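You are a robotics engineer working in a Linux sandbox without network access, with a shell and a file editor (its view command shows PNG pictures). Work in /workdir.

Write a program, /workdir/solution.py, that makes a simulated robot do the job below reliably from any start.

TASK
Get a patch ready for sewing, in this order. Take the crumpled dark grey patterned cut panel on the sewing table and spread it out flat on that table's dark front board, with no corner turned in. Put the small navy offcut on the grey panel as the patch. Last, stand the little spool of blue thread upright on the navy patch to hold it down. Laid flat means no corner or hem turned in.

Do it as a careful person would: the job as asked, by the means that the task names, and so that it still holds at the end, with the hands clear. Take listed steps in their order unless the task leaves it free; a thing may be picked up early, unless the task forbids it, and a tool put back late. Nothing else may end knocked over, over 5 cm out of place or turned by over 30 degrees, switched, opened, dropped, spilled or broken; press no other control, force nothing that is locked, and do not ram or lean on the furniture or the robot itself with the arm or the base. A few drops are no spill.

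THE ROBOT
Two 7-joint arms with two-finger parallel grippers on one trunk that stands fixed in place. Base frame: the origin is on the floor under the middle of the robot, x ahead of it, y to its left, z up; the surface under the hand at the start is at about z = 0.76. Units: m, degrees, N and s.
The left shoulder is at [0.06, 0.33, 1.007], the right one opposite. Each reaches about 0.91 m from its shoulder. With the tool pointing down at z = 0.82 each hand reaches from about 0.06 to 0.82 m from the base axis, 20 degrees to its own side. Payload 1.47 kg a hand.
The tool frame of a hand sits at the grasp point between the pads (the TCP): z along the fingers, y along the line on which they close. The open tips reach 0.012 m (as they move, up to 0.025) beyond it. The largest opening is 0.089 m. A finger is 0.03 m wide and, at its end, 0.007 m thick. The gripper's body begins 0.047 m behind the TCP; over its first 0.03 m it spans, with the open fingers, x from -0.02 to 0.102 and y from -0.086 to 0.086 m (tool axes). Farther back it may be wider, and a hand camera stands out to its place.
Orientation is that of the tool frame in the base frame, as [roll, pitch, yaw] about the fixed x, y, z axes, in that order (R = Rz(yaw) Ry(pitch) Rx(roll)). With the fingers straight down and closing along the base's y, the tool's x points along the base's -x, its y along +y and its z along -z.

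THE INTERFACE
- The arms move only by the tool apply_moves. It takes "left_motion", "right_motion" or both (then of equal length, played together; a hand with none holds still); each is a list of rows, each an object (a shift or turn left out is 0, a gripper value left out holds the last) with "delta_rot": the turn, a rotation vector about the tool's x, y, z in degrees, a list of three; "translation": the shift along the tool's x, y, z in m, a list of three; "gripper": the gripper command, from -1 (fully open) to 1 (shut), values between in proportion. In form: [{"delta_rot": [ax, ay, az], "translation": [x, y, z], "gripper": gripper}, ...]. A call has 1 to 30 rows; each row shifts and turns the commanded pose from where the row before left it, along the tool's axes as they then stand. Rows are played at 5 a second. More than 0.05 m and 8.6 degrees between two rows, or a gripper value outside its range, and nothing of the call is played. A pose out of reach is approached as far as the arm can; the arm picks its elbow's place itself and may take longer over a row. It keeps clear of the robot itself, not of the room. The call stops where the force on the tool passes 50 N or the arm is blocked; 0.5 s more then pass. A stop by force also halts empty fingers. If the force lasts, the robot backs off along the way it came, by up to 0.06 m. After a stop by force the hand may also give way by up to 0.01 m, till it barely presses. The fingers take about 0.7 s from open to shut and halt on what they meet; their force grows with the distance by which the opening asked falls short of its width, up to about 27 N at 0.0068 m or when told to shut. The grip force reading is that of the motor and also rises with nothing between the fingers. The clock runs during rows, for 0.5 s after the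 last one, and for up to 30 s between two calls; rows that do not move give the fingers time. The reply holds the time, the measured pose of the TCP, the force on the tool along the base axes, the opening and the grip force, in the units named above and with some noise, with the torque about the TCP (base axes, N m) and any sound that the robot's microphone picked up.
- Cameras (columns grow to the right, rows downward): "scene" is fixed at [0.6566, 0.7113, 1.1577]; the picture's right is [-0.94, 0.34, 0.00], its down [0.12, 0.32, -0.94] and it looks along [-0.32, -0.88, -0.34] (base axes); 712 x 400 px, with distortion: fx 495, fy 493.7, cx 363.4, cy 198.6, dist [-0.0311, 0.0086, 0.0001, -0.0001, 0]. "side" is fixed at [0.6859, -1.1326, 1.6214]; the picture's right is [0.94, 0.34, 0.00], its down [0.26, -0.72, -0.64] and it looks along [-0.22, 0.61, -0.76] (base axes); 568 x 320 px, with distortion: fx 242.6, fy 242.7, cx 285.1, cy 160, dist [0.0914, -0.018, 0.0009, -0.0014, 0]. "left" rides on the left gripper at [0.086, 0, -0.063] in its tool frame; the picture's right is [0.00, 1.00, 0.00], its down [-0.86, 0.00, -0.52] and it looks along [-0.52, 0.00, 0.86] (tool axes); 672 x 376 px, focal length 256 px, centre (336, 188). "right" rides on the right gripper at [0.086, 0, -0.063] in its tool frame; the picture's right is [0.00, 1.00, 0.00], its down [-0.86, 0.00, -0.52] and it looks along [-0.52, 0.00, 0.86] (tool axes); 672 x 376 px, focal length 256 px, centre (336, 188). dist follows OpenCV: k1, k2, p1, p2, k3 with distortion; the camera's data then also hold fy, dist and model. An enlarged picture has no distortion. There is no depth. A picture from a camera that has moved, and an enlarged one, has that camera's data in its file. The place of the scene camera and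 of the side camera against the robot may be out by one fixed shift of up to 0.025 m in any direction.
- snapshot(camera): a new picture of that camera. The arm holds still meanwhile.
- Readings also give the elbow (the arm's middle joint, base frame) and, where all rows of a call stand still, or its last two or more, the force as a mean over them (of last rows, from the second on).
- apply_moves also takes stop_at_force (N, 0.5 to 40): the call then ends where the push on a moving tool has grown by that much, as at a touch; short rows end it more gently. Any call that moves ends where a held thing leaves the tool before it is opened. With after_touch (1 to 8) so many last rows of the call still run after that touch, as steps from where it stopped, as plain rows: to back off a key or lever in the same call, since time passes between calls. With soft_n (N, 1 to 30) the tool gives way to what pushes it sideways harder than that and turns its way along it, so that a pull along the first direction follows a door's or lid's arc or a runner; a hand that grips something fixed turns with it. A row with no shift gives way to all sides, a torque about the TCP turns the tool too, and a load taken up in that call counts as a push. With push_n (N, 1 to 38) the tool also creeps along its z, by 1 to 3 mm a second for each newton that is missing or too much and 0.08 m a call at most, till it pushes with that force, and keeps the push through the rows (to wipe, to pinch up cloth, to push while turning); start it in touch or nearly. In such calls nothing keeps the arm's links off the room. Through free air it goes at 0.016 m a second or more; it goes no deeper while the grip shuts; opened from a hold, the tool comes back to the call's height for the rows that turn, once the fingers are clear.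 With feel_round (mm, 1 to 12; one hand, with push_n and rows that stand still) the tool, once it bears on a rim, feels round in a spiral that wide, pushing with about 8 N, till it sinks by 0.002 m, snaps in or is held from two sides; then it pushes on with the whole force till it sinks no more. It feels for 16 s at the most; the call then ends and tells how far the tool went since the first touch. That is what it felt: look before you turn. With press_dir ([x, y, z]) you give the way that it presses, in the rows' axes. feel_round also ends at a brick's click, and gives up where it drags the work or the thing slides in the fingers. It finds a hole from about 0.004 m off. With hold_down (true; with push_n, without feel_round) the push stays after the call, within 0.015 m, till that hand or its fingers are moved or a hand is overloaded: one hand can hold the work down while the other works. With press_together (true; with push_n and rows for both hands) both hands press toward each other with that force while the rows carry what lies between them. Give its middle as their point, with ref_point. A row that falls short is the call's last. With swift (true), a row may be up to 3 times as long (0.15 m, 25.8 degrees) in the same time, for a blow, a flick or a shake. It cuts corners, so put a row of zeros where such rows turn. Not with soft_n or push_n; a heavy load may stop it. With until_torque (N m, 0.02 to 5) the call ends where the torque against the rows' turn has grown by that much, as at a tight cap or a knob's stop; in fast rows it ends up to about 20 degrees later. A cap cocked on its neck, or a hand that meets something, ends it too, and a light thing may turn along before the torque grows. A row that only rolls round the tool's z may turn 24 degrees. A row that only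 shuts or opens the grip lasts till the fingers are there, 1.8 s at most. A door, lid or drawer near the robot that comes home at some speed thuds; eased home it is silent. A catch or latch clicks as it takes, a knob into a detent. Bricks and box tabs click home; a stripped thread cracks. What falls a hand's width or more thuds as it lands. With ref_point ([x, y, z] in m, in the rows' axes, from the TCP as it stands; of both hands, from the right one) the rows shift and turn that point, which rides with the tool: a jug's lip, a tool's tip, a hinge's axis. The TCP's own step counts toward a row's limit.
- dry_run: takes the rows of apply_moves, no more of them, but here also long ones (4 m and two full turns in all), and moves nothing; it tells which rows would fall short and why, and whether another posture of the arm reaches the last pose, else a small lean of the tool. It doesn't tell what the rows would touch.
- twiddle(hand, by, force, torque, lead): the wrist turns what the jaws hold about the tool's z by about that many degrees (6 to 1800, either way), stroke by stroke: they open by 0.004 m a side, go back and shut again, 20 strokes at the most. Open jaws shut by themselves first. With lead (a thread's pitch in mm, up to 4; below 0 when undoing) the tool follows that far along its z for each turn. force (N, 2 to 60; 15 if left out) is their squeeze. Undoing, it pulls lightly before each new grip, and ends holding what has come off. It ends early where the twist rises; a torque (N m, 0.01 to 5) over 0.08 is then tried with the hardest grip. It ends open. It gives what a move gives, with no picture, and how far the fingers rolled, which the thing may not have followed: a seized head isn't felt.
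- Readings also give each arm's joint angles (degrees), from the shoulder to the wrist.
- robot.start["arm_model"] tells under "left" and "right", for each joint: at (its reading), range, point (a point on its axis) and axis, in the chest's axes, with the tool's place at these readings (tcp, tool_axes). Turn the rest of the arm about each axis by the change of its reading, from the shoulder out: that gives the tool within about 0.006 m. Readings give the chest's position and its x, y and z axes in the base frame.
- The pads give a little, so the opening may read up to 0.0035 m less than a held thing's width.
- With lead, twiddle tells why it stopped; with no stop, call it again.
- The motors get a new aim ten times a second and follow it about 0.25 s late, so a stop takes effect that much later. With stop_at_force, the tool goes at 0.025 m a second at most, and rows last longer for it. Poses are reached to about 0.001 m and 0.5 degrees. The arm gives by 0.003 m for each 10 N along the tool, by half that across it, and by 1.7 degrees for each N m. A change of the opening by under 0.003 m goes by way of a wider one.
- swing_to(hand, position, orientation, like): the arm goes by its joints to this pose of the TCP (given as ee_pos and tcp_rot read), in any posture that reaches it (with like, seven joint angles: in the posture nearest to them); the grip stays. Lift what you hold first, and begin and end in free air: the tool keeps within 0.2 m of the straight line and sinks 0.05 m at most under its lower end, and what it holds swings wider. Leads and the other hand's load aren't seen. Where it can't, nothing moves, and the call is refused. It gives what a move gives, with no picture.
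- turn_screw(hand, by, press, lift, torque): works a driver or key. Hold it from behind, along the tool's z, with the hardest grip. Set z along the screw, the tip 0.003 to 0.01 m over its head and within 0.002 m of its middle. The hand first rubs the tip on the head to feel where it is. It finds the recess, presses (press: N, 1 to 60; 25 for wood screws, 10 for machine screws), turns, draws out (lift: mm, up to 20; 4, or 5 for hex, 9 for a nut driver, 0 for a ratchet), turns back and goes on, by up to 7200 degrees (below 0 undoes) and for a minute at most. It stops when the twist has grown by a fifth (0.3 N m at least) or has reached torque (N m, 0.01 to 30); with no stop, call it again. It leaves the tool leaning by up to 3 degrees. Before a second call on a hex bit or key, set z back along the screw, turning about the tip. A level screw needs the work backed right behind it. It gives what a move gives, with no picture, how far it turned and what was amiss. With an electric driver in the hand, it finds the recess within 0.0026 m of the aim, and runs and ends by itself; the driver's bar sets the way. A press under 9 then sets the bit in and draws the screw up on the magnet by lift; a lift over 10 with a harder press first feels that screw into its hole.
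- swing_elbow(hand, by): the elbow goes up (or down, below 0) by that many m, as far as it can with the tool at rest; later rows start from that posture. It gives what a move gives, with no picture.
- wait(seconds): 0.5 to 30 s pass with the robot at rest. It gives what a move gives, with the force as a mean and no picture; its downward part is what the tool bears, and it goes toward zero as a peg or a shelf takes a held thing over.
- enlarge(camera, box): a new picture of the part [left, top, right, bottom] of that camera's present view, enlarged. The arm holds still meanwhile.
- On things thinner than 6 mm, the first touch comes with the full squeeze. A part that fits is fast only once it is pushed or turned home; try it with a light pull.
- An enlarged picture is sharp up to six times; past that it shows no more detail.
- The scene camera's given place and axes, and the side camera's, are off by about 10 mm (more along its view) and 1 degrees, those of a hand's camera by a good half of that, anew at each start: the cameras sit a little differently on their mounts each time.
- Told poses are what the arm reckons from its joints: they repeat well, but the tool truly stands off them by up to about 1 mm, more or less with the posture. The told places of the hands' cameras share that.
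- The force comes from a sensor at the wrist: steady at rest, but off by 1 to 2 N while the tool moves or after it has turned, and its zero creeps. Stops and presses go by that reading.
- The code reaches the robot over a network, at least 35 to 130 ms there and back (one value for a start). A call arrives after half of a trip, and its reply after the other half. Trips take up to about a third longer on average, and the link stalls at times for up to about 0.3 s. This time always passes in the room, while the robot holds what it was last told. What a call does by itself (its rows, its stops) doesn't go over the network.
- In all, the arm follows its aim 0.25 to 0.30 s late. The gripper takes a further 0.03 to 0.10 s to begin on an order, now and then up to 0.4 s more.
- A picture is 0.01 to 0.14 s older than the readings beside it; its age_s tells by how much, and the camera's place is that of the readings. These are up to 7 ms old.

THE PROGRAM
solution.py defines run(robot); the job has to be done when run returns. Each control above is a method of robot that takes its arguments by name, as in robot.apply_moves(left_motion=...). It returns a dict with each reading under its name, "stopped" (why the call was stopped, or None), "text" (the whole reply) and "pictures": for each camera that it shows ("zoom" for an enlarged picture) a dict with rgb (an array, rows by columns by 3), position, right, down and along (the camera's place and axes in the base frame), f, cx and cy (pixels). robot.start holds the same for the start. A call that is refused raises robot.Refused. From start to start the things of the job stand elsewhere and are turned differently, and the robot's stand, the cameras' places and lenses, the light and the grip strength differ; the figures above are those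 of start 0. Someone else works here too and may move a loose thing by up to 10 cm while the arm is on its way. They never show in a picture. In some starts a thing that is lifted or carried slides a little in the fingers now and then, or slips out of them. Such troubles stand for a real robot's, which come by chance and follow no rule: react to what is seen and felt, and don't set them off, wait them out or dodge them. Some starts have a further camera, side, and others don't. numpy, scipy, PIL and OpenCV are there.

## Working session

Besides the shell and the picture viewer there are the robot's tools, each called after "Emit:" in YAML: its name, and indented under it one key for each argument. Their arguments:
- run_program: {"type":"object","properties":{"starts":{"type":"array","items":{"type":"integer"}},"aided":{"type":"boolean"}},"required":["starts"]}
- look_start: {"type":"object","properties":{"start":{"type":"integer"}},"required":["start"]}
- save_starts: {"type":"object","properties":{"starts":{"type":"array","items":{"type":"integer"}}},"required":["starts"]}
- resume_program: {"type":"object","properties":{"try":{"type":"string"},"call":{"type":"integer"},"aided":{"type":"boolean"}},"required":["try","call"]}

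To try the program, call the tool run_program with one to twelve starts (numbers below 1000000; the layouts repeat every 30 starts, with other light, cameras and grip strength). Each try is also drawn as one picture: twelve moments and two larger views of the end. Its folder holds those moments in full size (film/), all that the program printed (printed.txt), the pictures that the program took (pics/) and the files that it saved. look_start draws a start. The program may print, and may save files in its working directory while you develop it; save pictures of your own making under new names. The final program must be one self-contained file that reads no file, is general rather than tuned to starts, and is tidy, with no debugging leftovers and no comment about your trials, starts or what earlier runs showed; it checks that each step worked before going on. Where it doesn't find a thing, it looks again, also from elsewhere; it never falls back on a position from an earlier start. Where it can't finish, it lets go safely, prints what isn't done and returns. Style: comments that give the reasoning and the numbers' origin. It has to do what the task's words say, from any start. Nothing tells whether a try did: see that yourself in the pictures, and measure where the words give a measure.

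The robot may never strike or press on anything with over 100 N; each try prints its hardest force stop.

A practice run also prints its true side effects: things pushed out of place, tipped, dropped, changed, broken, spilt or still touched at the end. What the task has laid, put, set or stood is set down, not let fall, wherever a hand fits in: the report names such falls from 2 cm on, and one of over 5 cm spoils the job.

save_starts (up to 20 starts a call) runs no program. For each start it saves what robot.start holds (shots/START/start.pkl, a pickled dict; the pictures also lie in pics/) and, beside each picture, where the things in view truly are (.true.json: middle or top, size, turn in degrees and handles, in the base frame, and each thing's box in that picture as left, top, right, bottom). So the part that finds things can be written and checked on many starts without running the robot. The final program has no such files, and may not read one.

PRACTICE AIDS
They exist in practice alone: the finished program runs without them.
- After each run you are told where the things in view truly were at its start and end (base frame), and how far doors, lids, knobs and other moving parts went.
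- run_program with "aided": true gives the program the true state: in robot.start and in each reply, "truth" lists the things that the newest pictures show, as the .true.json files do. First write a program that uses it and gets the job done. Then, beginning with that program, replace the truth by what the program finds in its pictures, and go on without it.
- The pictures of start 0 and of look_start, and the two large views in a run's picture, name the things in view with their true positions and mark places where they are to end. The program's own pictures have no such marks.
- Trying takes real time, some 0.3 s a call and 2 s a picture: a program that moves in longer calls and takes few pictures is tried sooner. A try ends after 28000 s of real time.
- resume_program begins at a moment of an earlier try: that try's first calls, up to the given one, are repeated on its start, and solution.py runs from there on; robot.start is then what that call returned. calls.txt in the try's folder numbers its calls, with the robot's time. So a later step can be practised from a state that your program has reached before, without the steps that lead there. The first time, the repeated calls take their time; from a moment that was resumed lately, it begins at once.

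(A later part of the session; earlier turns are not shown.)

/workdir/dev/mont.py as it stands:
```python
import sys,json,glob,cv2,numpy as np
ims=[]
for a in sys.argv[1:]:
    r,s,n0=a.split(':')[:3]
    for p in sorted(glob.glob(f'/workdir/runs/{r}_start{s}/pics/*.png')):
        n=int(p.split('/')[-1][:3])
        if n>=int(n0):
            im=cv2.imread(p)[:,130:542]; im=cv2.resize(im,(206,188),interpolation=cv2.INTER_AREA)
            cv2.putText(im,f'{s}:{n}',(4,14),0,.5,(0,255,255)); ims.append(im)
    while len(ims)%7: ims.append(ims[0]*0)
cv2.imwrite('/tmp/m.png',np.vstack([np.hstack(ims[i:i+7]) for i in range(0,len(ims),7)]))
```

```bash
cd /workdir; cat > dev/seq.py <<'E'
import glob,json,sys
for d in sorted(glob.glob(f'/workdir/runs/{sys.argv[1]}_start*')):
    print(d.split('start')[-1],' '.join(p.split('/')[-1][4]+f"{json.load(open(p))['position'][2]*100-76:.0f}" for p in sorted(glob.glob(d+'/pics/*.json')) if int(p.split('/')[-1][:3])>22))
E
python3 dev/seq.py 023; python3 dev/mont.py 023:3006:40 023:3010:24
```

```text
3001 l16 l27 l27 r16 r27 r16 r10 r10 r12 r12 r12 r12 r12 r12 r12 r12 r27 r27
3002 l16 l27 l27 r16 r27 r16 r10 r10 r12 r12 r12 r12 r12 r12 r12 r27 r27
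3004 l16 l27 l27 r16 r27 r16 r16 r10 r10 r12 r12 r12 r12 r12 r12 r12 r27 r27
3005 l16 l27 l27 r16 r27 r17 r10 r10 r12 r12 r12 r12 r12 r12 r12 r12 r27 r27
3006 l16 l10 l10 l12 l12 l27 l16 l27 l27 r16 r27 r16 r10 r10 r12 r12 r12 r12 r12 r12 r12 r12 r27 r27
3007 l16 l27 l27 r16 r27 r16 r10 r10 r12 r12 r12 r12 r12 r12 r12 r12 r12 r27 r27
3008 l16 l27 l27 l27 r16 r27 r16 r10 r10 r12 r12 r12 r12 r12 r12 r12 r27 r27
3010 l16 l10 l10 l12 l12 l27 l16 l27 l27 r16 r27 r16 r27 r16 r10 r10 r12 r12 r12 r12 r12 r12 r12 r27 r27
3012 l16 l27 l27 r16 r27 r16 r16 r10 r10 r12 r12 r12 r12 r12 r12 r12 r12 r27 r27
```

View /tmp/m.png

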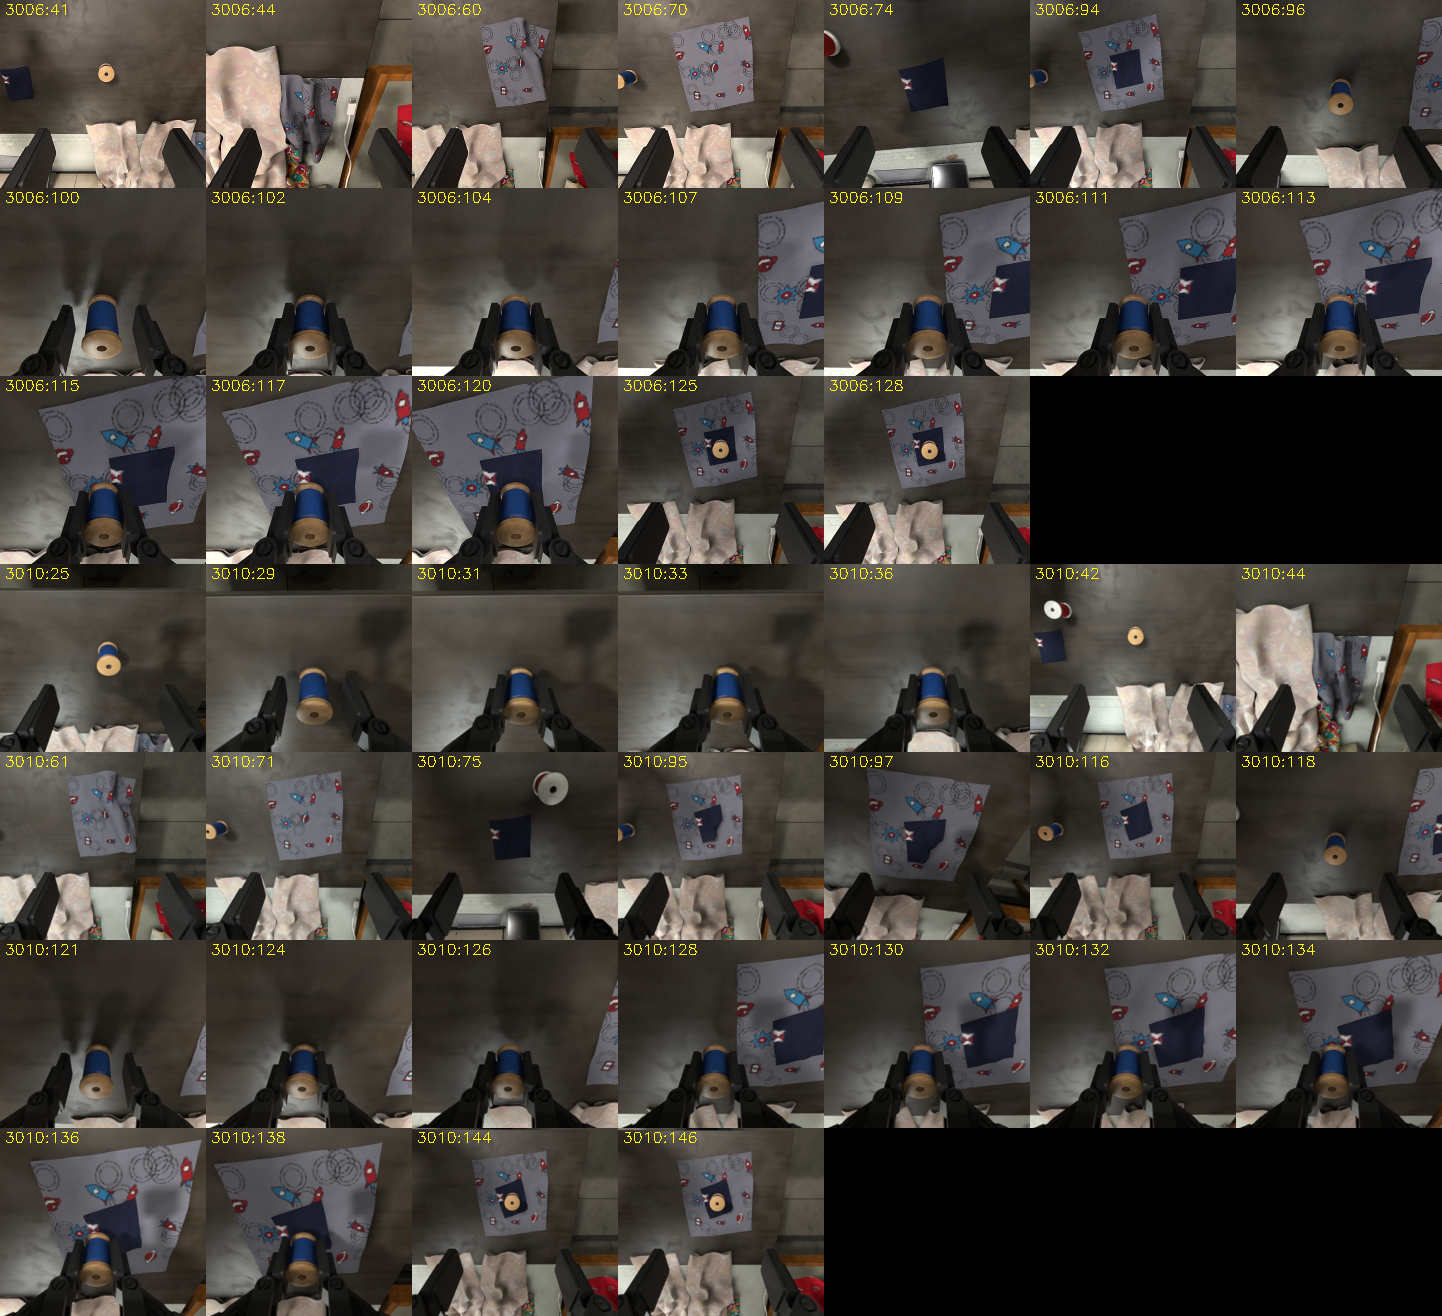

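Emit:
run_program:
  starts: [3015,3016,3017,3018,3021,3024,3025,3026,3029]

```text
start 3015: the program ran to its end; ended at 128 s after 92 calls; force stops 0; side effects: none; picture: runs/024_start3015/film.png
truly, at the start (base frame, m): grey cut panel middle [0.632, 0.081, 0.769], its own corners [[0.555, 0.132, 0.76], [0.55, 0.03, 0.76], [0.703, 0.034, 0.76], [0.715, 0.115, 0.761]], 59% lying open; dark front board top [0.405, -0.46, 0.76], turned -90.0 degrees; navy offcut middle [0.43, -0.342, 0.761], its own corners [[0.391, -0.314, 0.76], [0.399, -0.373, 0.761], [0.468, -0.371, 0.76], [0.46, -0.313, 0.767]], 100% lying open; thread spool middle [0.501, -0.274, 0.781], turned 168.0 degrees; left needle tension knob middle [0.658, -0.503, 1.031], turned to 90.0 degrees (shut 0.0, open 180.0); middle needle tension knob middle [0.658, -0.525, 0.979], turned to 90.0 degrees (shut 0.0, open 180.0); thread spool middle [0.413, -0.41, 0.781], turned -90.0 degrees; right needle tension knob middle [0.664, -0.545, 0.936], turned to 90.0 degrees (shut 0.0, open 180.0); spreader tension knob middle [0.663, -0.558, 0.889], turned to 90.0 degrees (shut 0.0, open 180.0); looper tension knob middle [0.654, -0.566, 0.851], turned to 90.0 degrees (shut 0.0, open 180.0); oil filler lid middle [0.736, -0.385, 1.058], turned to -0.0 degrees (shut 0.0, open 110.0); looper cover door middle [0.676, -0.446, 0.812], turned to -0.0 degrees (shut 0.0, open 80.0); phone middle [0.655, -0.324, 0.818], turned 90.0 degrees; folded steel cover middle [0.643, -0.428, 0.764], turned -90.0 degrees; phone connector middle [0.603, 0.151, 0.763], turned -90.0 degrees; pair of shorts middle [0.69, -0.064, 0.773], its own corners (two of the hem, then the upper outer ends) [[0.513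, 0.05, 0.762], [0.525, -0.205, 0.763], [0.86, -0.128, 0.792], [0.862, 0.024, 0.778]], the middle of its top edge [0.857, -0.054, 0.768], 67% lying open
truly, at the end (base frame, m): grey cut panel middle [0.384, 0.022, 0.761], its own corners [[0.293, 0.087, 0.766], [0.31, -0.058, 0.762], [0.474, -0.042, 0.763], [0.457, 0.101, 0.76]], 100% lying open; dark front board top [0.405, -0.46, 0.76], turned -90.0 degrees; navy offcut middle [0.388, 0.025, 0.762], its own corners [[0.346, 0.047, 0.765], [0.361, -0.01, 0.767], [0.429, 0.003, 0.762], [0.413, 0.06, 0.763]], 100% lying open; thread spool middle [0.387, 0.023, 0.783], turned 168.0 degrees; phone connector middle [0.603, 0.151, 0.763], turned -90.0 degrees; pair of shorts middle [0.69, -0.064, 0.773], its own corners (two of the hem, then the upper outer ends) [[0.511, 0.049, 0.762], [0.525, -0.205, 0.763], [0.86, -0.128, 0.792], [0.862, 0.024, 0.778]], the middle of its top edge [0.857, -0.054, 0.768], 68% lying open; small printed cut panel middle [0.735, 0.009, 0.767], its own corners [[0.655, 0.079, 0.763], [0.652, -0.044, 0.76], [0.805, -0.036, 0.761], [0.808, 0.086, 0.773]], 64% lying open; large thread cone middle [0.737, 0.252, 1.004], turned -90.0 degrees; charging cable middle [0.759, 0.147, 0.796]; red cut panel middle [0.671, 0.346, 0.77], its own corners [[0.588, 0.39, 0.76], [0.602, 0.222, 0.76], [0.739, 0.311, 0.796], [0.751, 0.445, 0.76]], 54% lying open
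truly, parts that move: left needle tension knob turns from 0 (shut) to 180 (open) degrees: 90 at the start, 90 to 90 on the way, 90 at the end; middle needle tension knob turns from 0 (shut) to 180 (open) degrees: 90 at the start, 90 to 90 on the way, 90 at the end; right needle tension knob turns from 0 (shut) to 180 (open) degrees: 90 at the start, 90 to 90 on the way, 90 at the end; spreader tension knob turns from 0 (shut) to 180 (open) degrees: 90 at the start, 90 to 90 on the way, 90 at the end; looper tension knob turns from 0 (shut) to 180 (open) degrees: 90 at the start, 90 to 90 on the way, 90 at the end; oil filler lid turns from 0 (shut) to 110 (open) degrees: -0 at the start, -0 to -0 on the way, -0 at the end; looper cover door turns from 0 (shut) to 80 (open) degrees: -0 at the start, -0 to -0 on the way, -0 at the end; needle bar slides from 0 (shut) to 18 (open) mm: 0 at the start, 0 to 0 on the way, 0 at the end
Done: the panel lies flat on the board, the patch on it, and the spool stands on the patch.

start 3016: the program ran to its end; ended at 133 s after 92 calls; force stops 0; side effects: none; picture: runs/024_start3016/film.png
truly, at the start (base frame, m): grey cut panel middle [0.582, 0.131, 0.769], its own corners [[0.505, 0.182, 0.76], [0.5, 0.08, 0.76], [0.653, 0.084, 0.76], [0.665, 0.165, 0.761]], 59% lying open; dark front board top [0.355, -0.41, 0.76], turned -90.0 degrees; navy offcut middle [0.38, -0.292, 0.761], its own corners [[0.341, -0.264, 0.76], [0.349, -0.323, 0.761], [0.418, -0.321, 0.76], [0.41, -0.263, 0.767]], 100% lying open; thread spool middle [0.362, -0.595, 0.781], turned -123.0 degrees; pair of shorts middle [0.64, -0.014, 0.773], its own corners (two of the hem, then the upper outer ends) [[0.463, 0.1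, 0.762], [0.475, -0.155, 0.763], [0.81, -0.078, 0.792], [0.812, 0.074, 0.778]], the middle of its top edge [0.807, -0.004, 0.768], 67% lying open; left needle tension knob middle [0.608, -0.453, 1.031], turned to 90.0 degrees (shut 0.0, open 180.0); foot pressure knob middle [0.702, -0.199, 1.074], turned to 90.0 degrees (shut 0.0, open 180.0); needle bar middle [0.688, -0.202, 0.883], slid to 0.0 (shut 0.0, open 0.018); small printed cut panel middle [0.685, 0.057, 0.768], its own corners [[0.616, 0.111, 0.791], [0.602, 0.006, 0.76], [0.755, 0.014, 0.761], [0.756, 0.137, 0.773]], 60% lying open; middle needle tension knob middle [0.608, -0.475, 0.979], turned to 90.0 degrees (shut 0.0, open 180.0); presser foot middle [0.697, -0.202, 0.853], slid to -0.0 (shut 0.0, open 0.008); phone connector middle [0.553, 0.201, 0.763], turned -90.0 degrees; narrow printed cut panel middle [0.731, -0.041, 0.77], its own corners [[0.653, 0.032, 0.769], [0.68, -0.112, 0.785], [0.805, -0.089, 0.791], [0.782, 0.017, 0.783]], 56% lying open; presser foot lever middle [0.762, -0.18, 0.904], turned to -0.0 degrees (shut 0.0, open 70.0); oil filler lid middle [0.686, -0.335, 1.058], turned to -0.0 degrees (shut 0.0, open 110.0); right needle tension knob middle [0.614, -0.495, 0.936], turned to 90.0 degrees (shut 0.0, open 180.0)
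truly, at the end (base frame, m): grey cut panel middle [0.343, 0.072, 0.761], its own corners [[0.254, 0.142, 0.76], [0.264, -0.004, 0.763], [0.43, 0.003, 0.763], [0.419, 0.147, 0.761]], 100% lying open; dark front board top [0.355, -0.41, 0.76], turned -90.0 degrees; navy offcut middle [0.345, 0.078, 0.762], its own corners [[0.303, 0.099, 0.765], [0.319, 0.042, 0.763], [0.387, 0.056, 0.762], [0.371, 0.113, 0.765]], 100% lying open; thread spool middle [0.346, 0.078, 0.783], turned -123.0 degrees; phone connector middle [0.553, 0.201, 0.763], turned -89.0 degrees; pair of shorts middle [0.64, -0.014, 0.773], its own corners (two of the hem, then the upper outer ends) [[0.462, 0.099, 0.762], [0.475, -0.155, 0.763], [0.81, -0.078, 0.792], [0.812, 0.074, 0.778]], the middle of its top edge [0.807, -0.004, 0.768], 68% lying open; large thread cone middle [0.687, 0.302, 1.004], turned -90.0 degrees; red cut panel middle [0.621, 0.396, 0.77], its own corners [[0.538, 0.44, 0.76], [0.552, 0.272, 0.76], [0.689, 0.362, 0.796], [0.701, 0.495, 0.76]], 54% lying open; small printed cut panel middle [0.685, 0.059, 0.767], its own corners [[0.605, 0.129, 0.763], [0.602, 0.006, 0.76], [0.755, 0.014, 0.761], [0.758, 0.136, 0.774]], 64% lying open; charging cable middle [0.709, 0.197, 0.796]; needle bar middle [0.688, -0.202, 0.883], slid to 0.0 (shut 0.0, open 0.018); narrow printed cut panel middle [0.731, -0.041, 0.77], its own corners [[0.653, 0.032, 0.769], [0.68, -0.112, 0.785], [0.805, -0.089, 0.791], [0.782, 0.017, 0.783]], 57% lying open; foot pressure knob middle [0.702, -0.199, 1.074], turned to 90.0 degrees (shut 0.0, open 180.0); presser foot middle [0.697, -0.202, 0.853], slid to -0.0 (shut 0.0, open 0.008); phone middle [0.605, -0.274, 0.818], turned 90.0 degrees; mottled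 offcut middle [0.704, 0.312, 0.772], its own corners [[0.639, 0.345, 0.76], [0.637, 0.276, 0.766], [0.757, 0.276, 0.795], [0.759, 0.372, 0.762]], 54% lying open
truly, parts that move: left needle tension knob turns from 0 (shut) to 180 (open) degrees: 90 at the start, 90 to 90 on the way, 90 at the end; foot pressure knob turns from 0 (shut) to 180 (open) degrees: 90 at the start, 90 to 90 on the way, 90 at the end; needle bar slides from 0 (shut) to 18 (open) mm: 0 at the start, 0 to 0 on the way, 0 at the end; middle needle tension knob turns from 0 (shut) to 180 (open) degrees: 90 at the start, 90 to 90 on the way, 90 at the end; presser foot slides from 0 (shut) to 8 (open) mm: -0 at the start, -0 to -0 on the way, -0 at the end; presser foot lever turns from 0 (shut) to 70 (open) degrees: -0 at the start, -0 to -0 on the way, -0 at the end; oil filler lid turns from 0 (shut) to 110 (open) degrees: -0 at the start, -0 to -0 on the way, -0 at the end; right needle tension knob turns from 0 (shut) to 180 (open) degrees: 90 at the start, 90 to 90 on the way, 90 at the end
Done: the panel lies flat on the board, the patch on it, and the spool stands on the patch.

start 3017: the program ran to its end; ended at 148 s after 102 calls; force stops 0; side effects: none; picture: runs/024_start3017/film.png
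truly, at the start (base frame, m): grey cut panel middle [0.682, 0.081, 0.769], its own corners [[0.605, 0.132, 0.76], [0.6, 0.03, 0.76], [0.753, 0.034, 0.76], [0.765, 0.115, 0.761]], 59% lying open; dark front board top [0.455, -0.46, 0.76], turned -90.0 degrees; navy offcut middle [0.48, -0.342, 0.761], its own corners [[0.441, -0.314, 0.76], [0.449, -0.373, 0.761], [0.518, -0.371, 0.76], [0.51, -0.313, 0.767]], 100% lying open; thread spool middle [0.57, -0.411, 0.781], turned 8.0 degrees; thread spool middle [0.504, -0.41, 0.781], turned -90.0 degrees; left needle tension knob middle [0.708, -0.503, 1.031], turned to 90.0 degrees (shut 0.0, open 180.0); middle needle tension knob middle [0.708, -0.525, 0.979], turned to 90.0 degrees (shut 0.0, open 180.0); phone middle [0.705, -0.324, 0.818], turned 90.0 degrees; oil filler lid middle [0.786, -0.385, 1.058], turned to -0.0 degrees (shut 0.0, open 110.0); right needle tension knob middle [0.714, -0.545, 0.936], turned to 90.0 degrees (shut 0.0, open 180.0); foot pressure knob middle [0.802, -0.249, 1.074], turned to 90.0 degrees (shut 0.0, open 180.0); looper cover door middle [0.726, -0.446, 0.812], turned to -0.0 degrees (shut 0.0, open 80.0); spreader tension knob middle [0.713, -0.558, 0.889], turned to 90.0 degrees (shut 0.0, open 180.0); folded steel cover middle [0.693, -0.428, 0.764], turned -90.0 degrees; needle bar middle [0.788, -0.252, 0.883], slid to 0.0 (shut 0.0, open 0.018); looper tension knob middle [0.704, -0.566, 0.851], turned to 90.0 degrees (shut 0.0, open 180.0)
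truly, at the end (base frame, m): grey cut panel middle [0.443, 0.016, 0.761], its own corners [[0.351, 0.082, 0.76], [0.368, -0.063, 0.763], [0.532, -0.048, 0.763], [0.515, 0.093, 0.761]], 100% lying open; dark front board top [0.455, -0.46, 0.76], turned -90.0 degrees; navy offcut middle [0.443, 0.021, 0.762], its own corners [[0.404, 0.045, 0.763], [0.414, -0.012, 0.762], [0.483, -0.004, 0.762], [0.472, 0.054, 0.764]], 100% lying open; thread spool middle [0.445, 0.021, 0.783], turned 7.0 degrees; phone connector middle [0.653, 0.151, 0.763], turned -89.0 degrees; pair of shorts middle [0.74, -0.064, 0.773], its own corners (two of the hem, then the upper outer ends) [[0.562, 0.049, 0.762], [0.575, -0.205, 0.763], [0.91, -0.128, 0.792], [0.912, 0.024, 0.778]], the middle of its top edge [0.907, -0.054, 0.768], 68% lying open; small printed cut panel middle [0.785, 0.008, 0.767], its own corners [[0.705, 0.078, 0.763], [0.702, -0.044, 0.76], [0.855, -0.036, 0.761], [0.858, 0.086, 0.774]], 64% lying open; large thread cone middle [0.787, 0.252, 1.004], turned -90.0 degrees; charging cable middle [0.809, 0.147, 0.796]; needle bar middle [0.788, -0.252, 0.883], slid to 0.0 (shut 0.0, open 0.018); narrow printed cut panel middle [0.831, -0.091, 0.77], its own corners [[0.753, -0.018, 0.769], [0.78, -0.162, 0.785], [0.905, -0.139, 0.791], [0.882, -0.033, 0.783]], 57% lying open; foot pressure knob middle [0.802, -0.249, 1.074], turned to 90.0 degrees (shut 0.0, open 180.0); presser foot middle [0.797, -0.252, 0.853], slid to -0.0 (shut 0.0, open 0.008); phone middle [0.705, -0.324, 0.818], turned 90.0 degrees
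truly, parts that move: left needle tension knob turns from 0 (shut) to 180 (open) degrees: 90 at the start, 90 to 90 on the way, 90 at the end; middle needle tension knob turns from 0 (shut) to 180 (open) degrees: 90 at the start, 90 to 90 on the way, 90 at the end; oil filler lid turns from 0 (shut) to 110 (open) degrees: -0 at the start, -0 to -0 on the way, -0 at the end; right needle tension knob turns from 0 (shut) to 180 (open) degrees: 90 at the start, 90 to 90 on the way, 90 at the end; foot pressure knob turns from 0 (shut) to 180 (open) degrees: 90 at the start, 90 to 90 on the way, 90 at the end; looper cover door turns from 0 (shut) to 80 (open) degrees: -0 at the start, -0 to -0 on the way, -0 at the end; spreader tension knob turns from 0 (shut) to 180 (open) degrees: 90 at the start, 90 to 90 on the way, 90 at the end; needle bar slides from 0 (shut) to 18 (open) mm: 0 at the start, 0 to 0 on the way, 0 at the end
Done: the panel lies flat on the board, the patch on it, and the spool stands on the patch.

start 3018: the program ran to its end; ended at 129 s after 94 calls; force stops 0; side effects: none; picture: runs/024_start3018/film.png
truly, at the start (base frame, m): grey cut panel middle [0.632, 0.131, 0.769], its own corners [[0.555, 0.182, 0.76], [0.55, 0.08, 0.76], [0.703, 0.084, 0.76], [0.715, 0.165, 0.761]], 59% lying open; dark front board top [0.405, -0.41, 0.76], turned -90.0 degrees; navy offcut middle [0.43, -0.292, 0.761], its own corners [[0.391, -0.264, 0.76], [0.399, -0.323, 0.761], [0.468, -0.321, 0.76], [0.46, -0.263, 0.767]], 100% lying open; thread spool middle [0.499, -0.366, 0.781], turned -53.0 degrees; left needle tension knob middle [0.658, -0.453, 1.031], turned to 90.0 degrees (shut 0.0, open 180.0); pair of shorts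 middle [0.69, -0.014, 0.773], its own corners (two of the hem, then the upper outer ends) [[0.513, 0.1, 0.762], [0.525, -0.155, 0.763], [0.86, -0.078, 0.792], [0.862, 0.074, 0.778]], the middle of its top edge [0.857, -0.004, 0.768], 67% lying open; thread spool middle [0.355, -0.395, 0.781], turned -90.0 degrees; foot pressure knob middle [0.752, -0.199, 1.074], turned to 90.0 degrees (shut 0.0, open 180.0); phone connector middle [0.603, 0.201, 0.763], turned -90.0 degrees; middle needle tension knob middle [0.658, -0.475, 0.979], turned to 90.0 degrees (shut 0.0, open 180.0); oil filler lid middle [0.736, -0.335, 1.058], turned to -0.0 degrees (shut 0.0, open 110.0); small printed cut panel middle [0.735, 0.057, 0.768], its own corners [[0.666, 0.111, 0.791], [0.652, 0.006, 0.76], [0.805, 0.014, 0.761], [0.806, 0.137, 0.773]], 60% lying open; needle bar middle [0.738, -0.202, 0.883], slid to 0.0 (shut 0.0, open 0.018); large thread cone middle [0.737, 0.302, 1.004], turned -90.0 degrees; phone middle [0.655, -0.274, 0.818], turned 90.0 degrees; right needle tension knob middle [0.664, -0.495, 0.936], turned to 90.0 degrees (shut 0.0, open 180.0)
truly, at the end (base frame, m): grey cut panel middle [0.387, 0.074, 0.761], its own corners [[0.294, 0.139, 0.76], [0.312, -0.006, 0.762], [0.477, 0.01, 0.763], [0.459, 0.153, 0.76]], 100% lying open; dark front board top [0.405, -0.41, 0.76], turned -90.0 degrees; navy offcut middle [0.389, 0.078, 0.762], its own corners [[0.348, 0.101, 0.764], [0.362, 0.043, 0.764], [0.431, 0.055, 0.761], [0.416, 0.113, 0.765]], 100% lying open; thread spool middle [0.388, 0.078, 0.783], turned -46.0 degrees; phone connector middle [0.603, 0.201, 0.763], turned -89.0 degrees; pair of shorts middle [0.69, -0.014, 0.773], its own corners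 (two of the hem, then the upper outer ends) [[0.512, 0.099, 0.762], [0.525, -0.155, 0.763], [0.86, -0.078, 0.792], [0.862, 0.074, 0.778]], the middle of its top edge [0.857, -0.004, 0.768], 68% lying open; small printed cut panel middle [0.735, 0.059, 0.767], its own corners [[0.655, 0.129, 0.762], [0.652, 0.006, 0.76], [0.805, 0.014, 0.761], [0.809, 0.136, 0.774]], 64% lying open; large thread cone middle [0.737, 0.302, 1.004], turned -90.0 degrees; charging cable middle [0.759, 0.197, 0.796]; red cut panel middle [0.671, 0.396, 0.77], its own corners [[0.588, 0.44, 0.76], [0.602, 0.272, 0.76], [0.739, 0.361, 0.796], [0.751, 0.495, 0.76]], 54% lying open; needle bar middle [0.738, -0.202, 0.883], slid to 0.0 (shut 0.0, open 0.018); foot pressure knob middle [0.752, -0.199, 1.074], turned to 90.0 degrees (shut 0.0, open 180.0); presser foot middle [0.747, -0.202, 0.853], slid to -0.0 (shut 0.0, open 0.008)
truly, parts that move: left needle tension knob turns from 0 (shut) to 180 (open) degrees: 90 at the start, 90 to 90 on the way, 90 at the end; foot pressure knob turns from 0 (shut) to 180 (open) degrees: 90 at the start, 90 to 90 on the way, 90 at the end; middle needle tension knob turns from 0 (shut) to 180 (open) degrees: 90 at the start, 90 to 90 on the way, 90 at the end; oil filler lid turns from 0 (shut) to 110 (open) degrees: -0 at the start, -0 to -0 on the way, -0 at the end; needle bar slides from 0 (shut) to 18 (open) mm: 0 at the start, 0 to 0 on the way, 0 at the end; right needle tension knob turns from 0 (shut) to 180 (open) degrees: 90 at the start, 90 to 90 on the way, 90 at the end; presser foot slides from 0 (shut) to 8 (open) mm: -0 at the start, -0 to -0 on the way, -0 at the end; looper cover door turns from 0 (shut) to 80 (open) degrees: -0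 at the start, -0 to -0 on the way, -0 at the end
Done: the panel lies flat on the board, the patch on it, and the spool stands on the patch.

start 3021: the program ran to its end; ended at 159 s after 112 calls; force stops 0; side effects: none; picture: runs/024_start3021/film.png
truly, at the start (base frame, m): grey cut panel middle [0.632, 0.231, 0.769], its own corners [[0.555, 0.282, 0.76], [0.55, 0.18, 0.76], [0.703, 0.184, 0.76], [0.715, 0.265, 0.761]], 59% lying open; dark front board top [0.405, -0.31, 0.76], turned -90.0 degrees; navy offcut middle [0.43, -0.192, 0.761], its own corners [[0.391, -0.164, 0.76], [0.399, -0.223, 0.761], [0.468, -0.221, 0.76], [0.46, -0.163, 0.767]], 100% lying open; thread spool middle [0.335, -0.201, 0.781], turned -117.0 degrees; left needle tension knob middle [0.658, -0.353, 1.031], turned to 90.0 degrees (shut 0.0, open 180.0); middle needle tension knob middle [0.658, -0.375, 0.979], turned to 90.0 degrees (shut 0.0, open 180.0); right needle tension knob middle [0.664, -0.395, 0.936], turned to 90.0 degrees (shut 0.0, open 180.0); thread spool middle [0.279, -0.26, 0.781], turned -90.0 degrees; phone middle [0.655, -0.174, 0.818], turned 90.0 degrees; oil filler lid middle [0.736, -0.235, 1.058], turned to -0.0 degrees (shut 0.0, open 110.0); spreader tension knob middle [0.663, -0.408, 0.889], turned to 90.0 degrees (shut 0.0, open 180.0); looper cover door middle [0.676, -0.296, 0.812], turned to -0.0 degrees (shut 0.0, open 80.0); looper tension knob middle [0.654, -0.416, 0.851], turned to 90.0 degrees (shut 0.0, open 180.0); folded steel cover middle [0.643, -0.278, 0.764], turned -90.0 degrees; foot pressure knob middle [0.752, -0.099, 1.074], turned to 90.0 degrees (shut 0.0, open 180.0); needle bar middle [0.738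, -0.102, 0.883], slid to 0.0 (shut 0.0, open 0.018)
truly, at the end (base frame, m): grey cut panel middle [0.39, 0.151, 0.761], its own corners [[0.286, 0.193, 0.76], [0.336, 0.057, 0.764], [0.493, 0.109, 0.762], [0.443, 0.244, 0.76]], 100% lying open; dark front board top [0.405, -0.31, 0.76], turned -90.0 degrees; navy offcut middle [0.39, 0.152, 0.762], its own corners [[0.35, 0.179, 0.764], [0.358, 0.121, 0.763], [0.428, 0.124, 0.762], [0.42, 0.183, 0.762]], 100% lying open; thread spool middle [0.387, 0.151, 0.783], turned -118.0 degrees; phone connector middle [0.603, 0.301, 0.763], turned -89.0 degrees; pair of shorts middle [0.69, 0.086, 0.773], its own corners (two of the hem, then the upper outer ends) [[0.51, 0.198, 0.762], [0.526, -0.055, 0.763], [0.86, 0.022, 0.792], [0.862, 0.174, 0.778]], the middle of its top edge [0.857, 0.096, 0.768], 68% lying open; small printed cut panel middle [0.735, 0.159, 0.767], its own corners [[0.655, 0.229, 0.763], [0.652, 0.106, 0.76], [0.805, 0.114, 0.761], [0.808, 0.236, 0.774]], 64% lying open; large thread cone middle [0.737, 0.402, 1.004], turned -90.0 degrees; charging cable middle [0.759, 0.297, 0.796]; red cut panel middle [0.671, 0.496, 0.77], its own corners [[0.588, 0.54, 0.76], [0.602, 0.372, 0.76], [0.739, 0.461, 0.796], [0.751, 0.595, 0.76]], 54% lying open; foot pressure knob middle [0.752, -0.099, 1.074], turned to 90.0 degrees (shut 0.0, open 180.0); phone middle [0.655, -0.174, 0.818], turned 90.0 degrees
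truly, parts that move: left needle tension knob turns from 0 (shut) to 180 (open) degrees: 90 at the start, 90 to 90 on the way, 90 at the end; middle needle tension knob turns from 0 (shut) to 180 (open) degrees: 90 at the start, 90 to 90 on the way, 90 at the end; right needle tension knob turns from 0 (shut) to 180 (open) degrees: 90 at the start, 90 to 90 on the way, 90 at the end; oil filler lid turns from 0 (shut) to 110 (open) degrees: -0 at the start, -0 to -0 on the way, -0 at the end; spreader tension knob turns from 0 (shut) to 180 (open) degrees: 90 at the start, 90 to 90 on the way, 90 at the end; looper cover door turns from 0 (shut) to 80 (open) degrees: -0 at the start, -0 to -0 on the way, -0 at the end; looper tension knob turns from 0 (shut) to 180 (open) degrees: 90 at the start, 90 to 90 on the way, 90 at the end; foot pressure knob turns from 0 (shut) to 180 (open) degrees: 90 at the start, 90 to 90 on the way, 90 at the end
Done: the panel lies flat on the board, the patch on it, and the spool stands on the patch.

start 3024: the program ran to its end; ended at 122 s after 92 calls; force stops 0; side effects: none; picture: runs/024_start3024/film.png
truly, at the start (base frame, m): grey cut panel middle [0.632, 0.081, 0.769], its own corners [[0.555, 0.132, 0.76], [0.55, 0.03, 0.76], [0.703, 0.034, 0.76], [0.715, 0.115, 0.761]], 59% lying open; dark front board top [0.405, -0.46, 0.76], turned -90.0 degrees; navy offcut middle [0.43, -0.342, 0.761], its own corners [[0.391, -0.314, 0.76], [0.399, -0.373, 0.761], [0.468, -0.371, 0.76], [0.46, -0.313, 0.767]], 100% lying open; thread spool middle [0.342, -0.175, 0.781], turned 35.0 degrees; phone connector middle [0.603, 0.151, 0.763], turned -90.0 degrees; large thread cone middle [0.737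, 0.252, 1.004], turned -90.0 degrees; pair of shorts middle [0.69, -0.064, 0.773], its own corners (two of the hem, then the upper outer ends) [[0.513, 0.05, 0.762], [0.525, -0.205, 0.763], [0.86, -0.128, 0.792], [0.862, 0.024, 0.778]], the middle of its top edge [0.857, -0.054, 0.768], 67% lying open; left needle tension knob middle [0.658, -0.503, 1.031], turned to 90.0 degrees (shut 0.0, open 180.0); foot pressure knob middle [0.752, -0.249, 1.074], turned to 90.0 degrees (shut 0.0, open 180.0); oil filler lid middle [0.736, -0.385, 1.058], turned to -0.0 degrees (shut 0.0, open 110.0); small printed cut panel middle [0.735, 0.007, 0.768], its own corners [[0.666, 0.061, 0.791], [0.652, -0.044, 0.76], [0.805, -0.036, 0.761], [0.806, 0.087, 0.773]], 60% lying open; thread spool middle [0.355, -0.506, 0.781], turned -90.0 degrees; phone middle [0.655, -0.324, 0.818], turned 90.0 degrees; middle needle tension knob middle [0.658, -0.525, 0.979], turned to 90.0 degrees (shut 0.0, open 180.0); charging cable middle [0.758, 0.15, 0.799]; needle bar middle [0.738, -0.252, 0.883], slid to 0.0 (shut 0.0, open 0.018)
truly, at the end (base frame, m): grey cut panel middle [0.39, 0.018, 0.761], its own corners [[0.297, 0.084, 0.761], [0.314, -0.061, 0.763], [0.479, -0.047, 0.763], [0.463, 0.096, 0.76]], 100% lying open; dark front board top [0.405, -0.46, 0.76], turned -90.0 degrees; navy offcut middle [0.385, 0.022, 0.762], its own corners [[0.345, 0.047, 0.761], [0.357, -0.012, 0.763], [0.426, -0.002, 0.761], [0.413, 0.056, 0.763]], 100% lying open; thread spool middle [0.383, 0.019, 0.783], turned 35.0 degrees; phone connector middle [0.603, 0.151, 0.763], turned -89.0 degrees; pair of shorts middle [0.69, -0.064, 0.773], its own corners (two of the hem, then the upper outer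 ends) [[0.511, 0.049, 0.762], [0.525, -0.205, 0.763], [0.86, -0.128, 0.792], [0.862, 0.024, 0.778]], the middle of its top edge [0.857, -0.054, 0.768], 68% lying open; small printed cut panel middle [0.735, 0.009, 0.767], its own corners [[0.655, 0.079, 0.762], [0.652, -0.044, 0.76], [0.805, -0.036, 0.761], [0.809, 0.086, 0.774]], 64% lying open; large thread cone middle [0.737, 0.252, 1.004], turned -90.0 degrees; charging cable middle [0.759, 0.147, 0.796]; red cut panel middle [0.671, 0.346, 0.77], its own corners [[0.588, 0.39, 0.76], [0.602, 0.222, 0.76], [0.739, 0.311, 0.796], [0.751, 0.445, 0.76]], 54% lying open; needle bar middle [0.738, -0.252, 0.883], slid to 0.0 (shut 0.0, open 0.018); narrow printed cut panel middle [0.781, -0.091, 0.77], its own corners [[0.703, -0.018, 0.769], [0.73, -0.162, 0.785], [0.855, -0.139, 0.791], [0.832, -0.033, 0.783]], 57% lying open; foot pressure knob middle [0.752, -0.249, 1.074], turned to 90.0 degrees (shut 0.0, open 180.0); presser foot middle [0.747, -0.252, 0.853], slid to -0.0 (shut 0.0, open 0.008); phone middle [0.655, -0.324, 0.818], turned 90.0 degrees
truly, parts that move: left needle tension knob turns from 0 (shut) to 180 (open) degrees: 90 at the start, 90 to 90 on the way, 90 at the end; foot pressure knob turns from 0 (shut) to 180 (open) degrees: 90 at the start, 90 to 90 on the way, 90 at the end; oil filler lid turns from 0 (shut) to 110 (open) degrees: -0 at the start, -0 to -0 on the way, -0 at the end; middle needle tension knob turns from 0 (shut) to 180 (open) degrees: 90 at the start, 90 to 90 on the way, 90 at the end; needle bar slides from 0 (shut) to 18 (open) mm: 0 at the start, 0 to 0 on the way, 0 at the end; right needle tension knob turns from 0 (shut) to 180 (open) degrees: 90 at the start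, 90 to 90 on the way, 90 at the end; looper cover door turns from 0 (shut) to 80 (open) degrees: -0 at the start, -0 to -0 on the way, -0 at the end; spreader tension knob turns from 0 (shut) to 180 (open) degrees: 90 at the start, 90 to 90 on the way, 90 at the end
Done: the panel lies flat on the board, the patch on it, and the spool stands on the patch.

start 3025: the program ran to its end; ended at 130 s after 94 calls; force stops 0; side effects: none; picture: runs/024_start3025/film.png
truly, at the start (base frame, m): grey cut panel middle [0.582, 0.131, 0.769], its own corners [[0.505, 0.182, 0.76], [0.5, 0.08, 0.76], [0.653, 0.084, 0.76], [0.665, 0.165, 0.761]], 59% lying open; dark front board top [0.355, -0.41, 0.76], turned -90.0 degrees; navy offcut middle [0.38, -0.292, 0.761], its own corners [[0.341, -0.264, 0.76], [0.349, -0.323, 0.761], [0.418, -0.321, 0.76], [0.41, -0.263, 0.767]], 100% lying open; thread spool middle [0.456, -0.409, 0.781], turned -80.0 degrees; left needle tension knob middle [0.608, -0.453, 1.031], turned to 90.0 degrees (shut 0.0, open 180.0); oil filler lid middle [0.686, -0.335, 1.058], turned to -0.0 degrees (shut 0.0, open 110.0); thread spool middle [0.407, -0.36, 0.781], turned -90.0 degrees; middle needle tension knob middle [0.608, -0.475, 0.979], turned to 90.0 degrees (shut 0.0, open 180.0); pair of shorts middle [0.64, -0.014, 0.773], its own corners (two of the hem, then the upper outer ends) [[0.463, 0.1, 0.762], [0.475, -0.155, 0.763], [0.81, -0.078, 0.792], [0.812, 0.074, 0.778]], the middle of its top edge [0.807, -0.004, 0.768], 67% lying open; needle bar middle [0.688, -0.202, 0.883], slid to 0.0 (shut 0.0, open 0.018); presser foot middle [0.697, -0.202, 0.853], slid to -0.0 (shut 0.0, open 0.008); right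 needle tension knob middle [0.614, -0.495, 0.936], turned to 90.0 degrees (shut 0.0, open 180.0); small printed cut panel middle [0.685, 0.057, 0.768], its own corners [[0.616, 0.111, 0.791], [0.602, 0.006, 0.76], [0.755, 0.014, 0.761], [0.756, 0.137, 0.773]], 60% lying open; phone middle [0.605, -0.274, 0.818], turned 90.0 degrees; phone connector middle [0.553, 0.201, 0.763], turned -90.0 degrees; presser foot lever middle [0.762, -0.18, 0.904], turned to -0.0 degrees (shut 0.0, open 70.0)
truly, at the end (base frame, m): grey cut panel middle [0.336, 0.068, 0.761], its own corners [[0.25, 0.141, 0.761], [0.254, -0.004, 0.763], [0.42, -0.005, 0.763], [0.414, 0.139, 0.761]], 100% lying open; dark front board top [0.355, -0.41, 0.76], turned -90.0 degrees; navy offcut middle [0.335, 0.067, 0.762], its own corners [[0.295, 0.094, 0.763], [0.304, 0.035, 0.763], [0.374, 0.04, 0.761], [0.365, 0.099, 0.762]], 100% lying open; thread spool middle [0.334, 0.068, 0.783], turned -77.0 degrees; phone connector middle [0.553, 0.201, 0.763], turned -89.0 degrees; pair of shorts middle [0.64, -0.014, 0.773], its own corners (two of the hem, then the upper outer ends) [[0.461, 0.099, 0.762], [0.475, -0.155, 0.763], [0.81, -0.078, 0.792], [0.812, 0.074, 0.778]], the middle of its top edge [0.807, -0.004, 0.768], 68% lying open; large thread cone middle [0.687, 0.302, 1.004], turned -90.0 degrees; red cut panel middle [0.621, 0.396, 0.77], its own corners [[0.538, 0.44, 0.76], [0.552, 0.272, 0.76], [0.689, 0.362, 0.796], [0.701, 0.495, 0.76]], 54% lying open; small printed cut panel middle [0.685, 0.059, 0.767], its own corners [[0.605, 0.129, 0.763], [0.602, 0.006, 0.76], [0.755, 0.014, 0.761], [0.758, 0.136, 0.773]], 64% lying open; charging cable middle [0.709, 0.197, 0.796]; phone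 middle [0.605, -0.274, 0.818], turned 90.0 degrees; mottled offcut middle [0.704, 0.312, 0.772], its own corners [[0.639, 0.345, 0.76], [0.637, 0.276, 0.766], [0.757, 0.276, 0.795], [0.759, 0.372, 0.762]], 54% lying open
truly, parts that move: left needle tension knob turns from 0 (shut) to 180 (open) degrees: 90 at the start, 90 to 90 on the way, 90 at the end; oil filler lid turns from 0 (shut) to 110 (open) degrees: -0 at the start, -0 to -0 on the way, -0 at the end; middle needle tension knob turns from 0 (shut) to 180 (open) degrees: 90 at the start, 90 to 90 on the way, 90 at the end; needle bar slides from 0 (shut) to 18 (open) mm: 0 at the start, 0 to 0 on the way, 0 at the end; presser foot slides from 0 (shut) to 8 (open) mm: -0 at the start, -0 to -0 on the way, -0 at the end; right needle tension knob turns from 0 (shut) to 180 (open) degrees: 90 at the start, 90 to 90 on the way, 90 at the end; presser foot lever turns from 0 (shut) to 70 (open) degrees: -0 at the start, -0 to -0 on the way, -0 at the end; spreader tension knob turns from 0 (shut) to 180 (open) degrees: 90 at the start, 90 to 90 on the way, 90 at the end
Done: the panel lies flat on the board, the patch on it, and the spool stands on the patch.

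start 3026: the program ran to its end; ended at 151 s after 108 calls; force stops 0; side effects: none; picture: runs/024_start3026/film.png
truly, at the start (base frame, m): grey cut panel middle [0.682, 0.131, 0.769], its own corners [[0.605, 0.182, 0.76], [0.6, 0.08, 0.76], [0.753, 0.084, 0.76], [0.765, 0.165, 0.761]], 59% lying open; dark front board top [0.455, -0.41, 0.76], turned -90.0 degrees; navy offcut middle [0.48, -0.292, 0.761], its own corners [[0.441, -0.264, 0.76], [0.449, -0.323, 0.761], [0.518, -0.321, 0.76], [0.51, -0.263, 0.767]], 100% lying open; thread spool middle [0.384, -0.327, 0.781], turned 141.0 degrees; left needle tension knob middle [0.708, -0.453, 1.031], turned to 90.0 degrees (shut 0.0, open 180.0); thread spool middle [0.405, -0.269, 0.781], turned -90.0 degrees; phone connector middle [0.653, 0.201, 0.763], turned -90.0 degrees; middle needle tension knob middle [0.708, -0.475, 0.979], turned to 90.0 degrees (shut 0.0, open 180.0); pair of shorts middle [0.74, -0.014, 0.773], its own corners (two of the hem, then the upper outer ends) [[0.563, 0.1, 0.762], [0.576, -0.155, 0.763], [0.91, -0.078, 0.792], [0.912, 0.074, 0.778]], the middle of its top edge [0.907, -0.004, 0.768], 67% lying open; right needle tension knob middle [0.714, -0.495, 0.936], turned to 90.0 degrees (shut 0.0, open 180.0); oil filler lid middle [0.786, -0.335, 1.058], turned to -0.0 degrees (shut 0.0, open 110.0); spreader tension knob middle [0.713, -0.508, 0.889], turned to 90.0 degrees (shut 0.0, open 180.0); small printed cut panel middle [0.785, 0.058, 0.768], its own corners [[0.716, 0.112, 0.791], [0.702, 0.006, 0.76], [0.855, 0.014, 0.761], [0.856, 0.137, 0.773]], 60% lying open; large thread cone middle [0.787, 0.302, 1.004], turned -90.0 degrees; looper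 tension knob middle [0.704, -0.515, 0.851], turned to 90.0 degrees (shut 0.0, open 180.0); phone middle [0.705, -0.274, 0.818], turned 90.0 degrees
truly, at the end (base frame, m): grey cut panel middle [0.441, 0.067, 0.761], its own corners [[0.344, 0.125, 0.764], [0.372, -0.018, 0.762], [0.535, 0.01, 0.763], [0.508, 0.151, 0.76]], 100% lying open; dark front board top [0.455, -0.41, 0.76], turned -90.0 degrees; navy offcut middle [0.44, 0.066, 0.762], its own corners [[0.401, 0.094, 0.763], [0.408, 0.035, 0.762], [0.478, 0.037, 0.761], [0.471, 0.097, 0.762]], 100% lying open; thread spool middle [0.439, 0.066, 0.783], turned 144.0 degrees; phone connector middle [0.653, 0.201, 0.763], turned -89.0 degrees; pair of shorts middle [0.74, -0.014, 0.773], its own corners (two of the hem, then the upper outer ends) [[0.562, 0.1, 0.762], [0.576, -0.155, 0.763], [0.91, -0.078, 0.792], [0.912, 0.074, 0.778]], the middle of its top edge [0.907, -0.004, 0.768], 68% lying open; small printed cut panel middle [0.785, 0.059, 0.767], its own corners [[0.705, 0.129, 0.763], [0.702, 0.006, 0.76], [0.855, 0.014, 0.761], [0.858, 0.136, 0.773]], 64% lying open; large thread cone middle [0.787, 0.302, 1.004], turned -90.0 degrees; thread spool middle [0.405, -0.269, 0.781], turned -90.0 degrees; charging cable middle [0.809, 0.197, 0.796]; needle bar middle [0.788, -0.202, 0.883], slid to 0.0 (shut 0.0, open 0.018); narrow printed cut panel middle [0.831, -0.041, 0.77], its own corners [[0.753, 0.032, 0.769], [0.78, -0.112, 0.785], [0.905, -0.088, 0.791], [0.882, 0.018, 0.783]], 57% lying open; foot pressure knob middle [0.802, -0.199, 1.074], turned to 90.0 degrees (shut 0.0, open 180.0); presser foot middle [0.797, -0.201, 0.853], slid to -0.0 (shut 0.0, open 0.008); phone middle [0.705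, -0.274, 0.818], turned 90.0 degrees
truly, parts that move: left needle tension knob turns from 0 (shut) to 180 (open) degrees: 90 at the start, 90 to 90 on the way, 90 at the end; middle needle tension knob turns from 0 (shut) to 180 (open) degrees: 90 at the start, 90 to 90 on the way, 90 at the end; right needle tension knob turns from 0 (shut) to 180 (open) degrees: 90 at the start, 90 to 90 on the way, 90 at the end; oil filler lid turns from 0 (shut) to 110 (open) degrees: -0 at the start, -0 to -0 on the way, -0 at the end; spreader tension knob turns from 0 (shut) to 180 (open) degrees: 90 at the start, 90 to 90 on the way, 90 at the end; looper tension knob turns from 0 (shut) to 180 (open) degrees: 90 at the start, 90 to 90 on the way, 90 at the end; foot pressure knob turns from 0 (shut) to 180 (open) degrees: 90 at the start, 90 to 90 on the way, 90 at the end; needle bar slides from 0 (shut) to 18 (open) mm: 0 at the start, 0 to 0 on the way, 0 at the end
Done: the panel lies flat on the board, the patch on it, and the spool stands on the patch.

start 3029: the program ran to its end; ended at 131 s after 92 calls; force stops 0; side effects: none; picture: runs/024_start3029/film.png
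truly, at the start (base frame, m): grey cut panel middle [0.632, 0.181, 0.769], its own corners [[0.555, 0.232, 0.76], [0.55, 0.13, 0.76], [0.703, 0.134, 0.76], [0.715, 0.215, 0.761]], 59% lying open; dark front board top [0.405, -0.36, 0.76], turned -90.0 degrees; navy offcut middle [0.43, -0.242, 0.761], its own corners [[0.391, -0.214, 0.76], [0.399, -0.273, 0.761], [0.468, -0.271, 0.76], [0.46, -0.213, 0.767]], 100% lying open; thread spool middle [0.275, -0.271, 0.781], turned -150.0 degrees; left needle tension knob middle [0.658, -0.403, 1.031], turned to 90.0 degrees (shut 0.0, open 180.0); middle needle tension knob middle [0.658, -0.425, 0.979], turned to 90.0 degrees (shut 0.0, open 180.0); phone connector middle [0.603, 0.251, 0.763], turned -90.0 degrees; oil filler lid middle [0.736, -0.285, 1.058], turned to -0.0 degrees (shut 0.0, open 110.0); pair of shorts middle [0.69, 0.036, 0.773], its own corners (two of the hem, then the upper outer ends) [[0.513, 0.15, 0.762], [0.526, -0.105, 0.763], [0.86, -0.028, 0.792], [0.862, 0.124, 0.778]], the middle of its top edge [0.857, 0.046, 0.768], 67% lying open; thread spool middle [0.355, -0.48, 0.781], turned -90.0 degrees; right needle tension knob middle [0.664, -0.445, 0.936], turned to 90.0 degrees (shut 0.0, open 180.0); phone middle [0.655, -0.224, 0.818], turned 90.0 degrees; large thread cone middle [0.737, 0.352, 1.004], turned -90.0 degrees; spreader tension knob middle [0.663, -0.458, 0.889], turned to 90.0 degrees (shut 0.0, open 180.0); small printed cut panel middle [0.735, 0.107, 0.768], its own corners [[0.666, 0.161, 0.791], [0.652, 0.056, 0.76], [0.805, 0.064, 0.761], [0.806, 0.187, 0.773]], 60% lying open; foot pressure knob middle [0.752, -0.149, 1.074], turned to 90.0 degrees (shut 0.0, open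 180.0)
truly, at the end (base frame, m): grey cut panel middle [0.392, 0.111, 0.761], its own corners [[0.295, 0.169, 0.76], [0.322, 0.026, 0.763], [0.485, 0.052, 0.763], [0.459, 0.193, 0.763]], 100% lying open; dark front board top [0.405, -0.36, 0.76], turned -90.0 degrees; navy offcut middle [0.39, 0.112, 0.762], its own corners [[0.35, 0.139, 0.766], [0.359, 0.08, 0.763], [0.429, 0.086, 0.763], [0.419, 0.145, 0.762]], 100% lying open; thread spool middle [0.389, 0.111, 0.783], turned -151.0 degrees; phone connector middle [0.603, 0.251, 0.763], turned -89.0 degrees; pair of shorts middle [0.69, 0.036, 0.773], its own corners (two of the hem, then the upper outer ends) [[0.512, 0.149, 0.762], [0.526, -0.105, 0.763], [0.86, -0.028, 0.792], [0.862, 0.124, 0.778]], the middle of its top edge [0.857, 0.046, 0.768], 68% lying open; small printed cut panel middle [0.735, 0.109, 0.767], its own corners [[0.655, 0.179, 0.762], [0.652, 0.056, 0.76], [0.805, 0.064, 0.761], [0.809, 0.186, 0.774]], 64% lying open; large thread cone middle [0.737, 0.352, 1.004], turned -90.0 degrees; charging cable middle [0.759, 0.247, 0.796]; red cut panel middle [0.671, 0.446, 0.77], its own corners [[0.588, 0.49, 0.76], [0.602, 0.322, 0.76], [0.739, 0.411, 0.796], [0.751, 0.545, 0.76]], 54% lying open; narrow printed cut panel middle [0.781, 0.009, 0.77], its own corners [[0.703, 0.082, 0.769], [0.73, -0.062, 0.785], [0.855, -0.039, 0.791], [0.832, 0.067, 0.783]], 57% lying open; foot pressure knob middle [0.752, -0.149, 1.074], turned to 90.0 degrees (shut 0.0, open 180.0); presser foot middle [0.747, -0.152, 0.853], slid to -0.0 (shut 0.0, open 0.008); phone middle [0.655, -0.224, 0.818], turned 90.0 degrees
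truly, parts that move: left needle tension knob turns from 0 (shut) to 180 (open) degrees: 90 at the start, 90 to 90 on the way, 90 at the end; middle needle tension knob turns from 0 (shut) to 180 (open) degrees: 90 at the start, 90 to 90 on the way, 90 at the end; oil filler lid turns from 0 (shut) to 110 (open) degrees: -0 at the start, -0 to -0 on the way, -0 at the end; right needle tension knob turns from 0 (shut) to 180 (open) degrees: 90 at the start, 90 to 90 on the way, 90 at the end; spreader tension knob turns from 0 (shut) to 180 (open) degrees: 90 at the start, 90 to 90 on the way, 90 at the end; foot pressure knob turns from 0 (shut) to 180 (open) degrees: 90 at the start, 90 to 90 on the way, 90 at the end; looper tension knob turns from 0 (shut) to 180 (open) degrees: 90 at the start, 90 to 90 on the way, 90 at the end; looper cover door turns from 0 (shut) to 80 (open) degrees: -0 at the start, -0 to -0 on the way, -0 at the end
Done: the panel lies flat on the board, the patch on it, and the spool stands on the patch.
```

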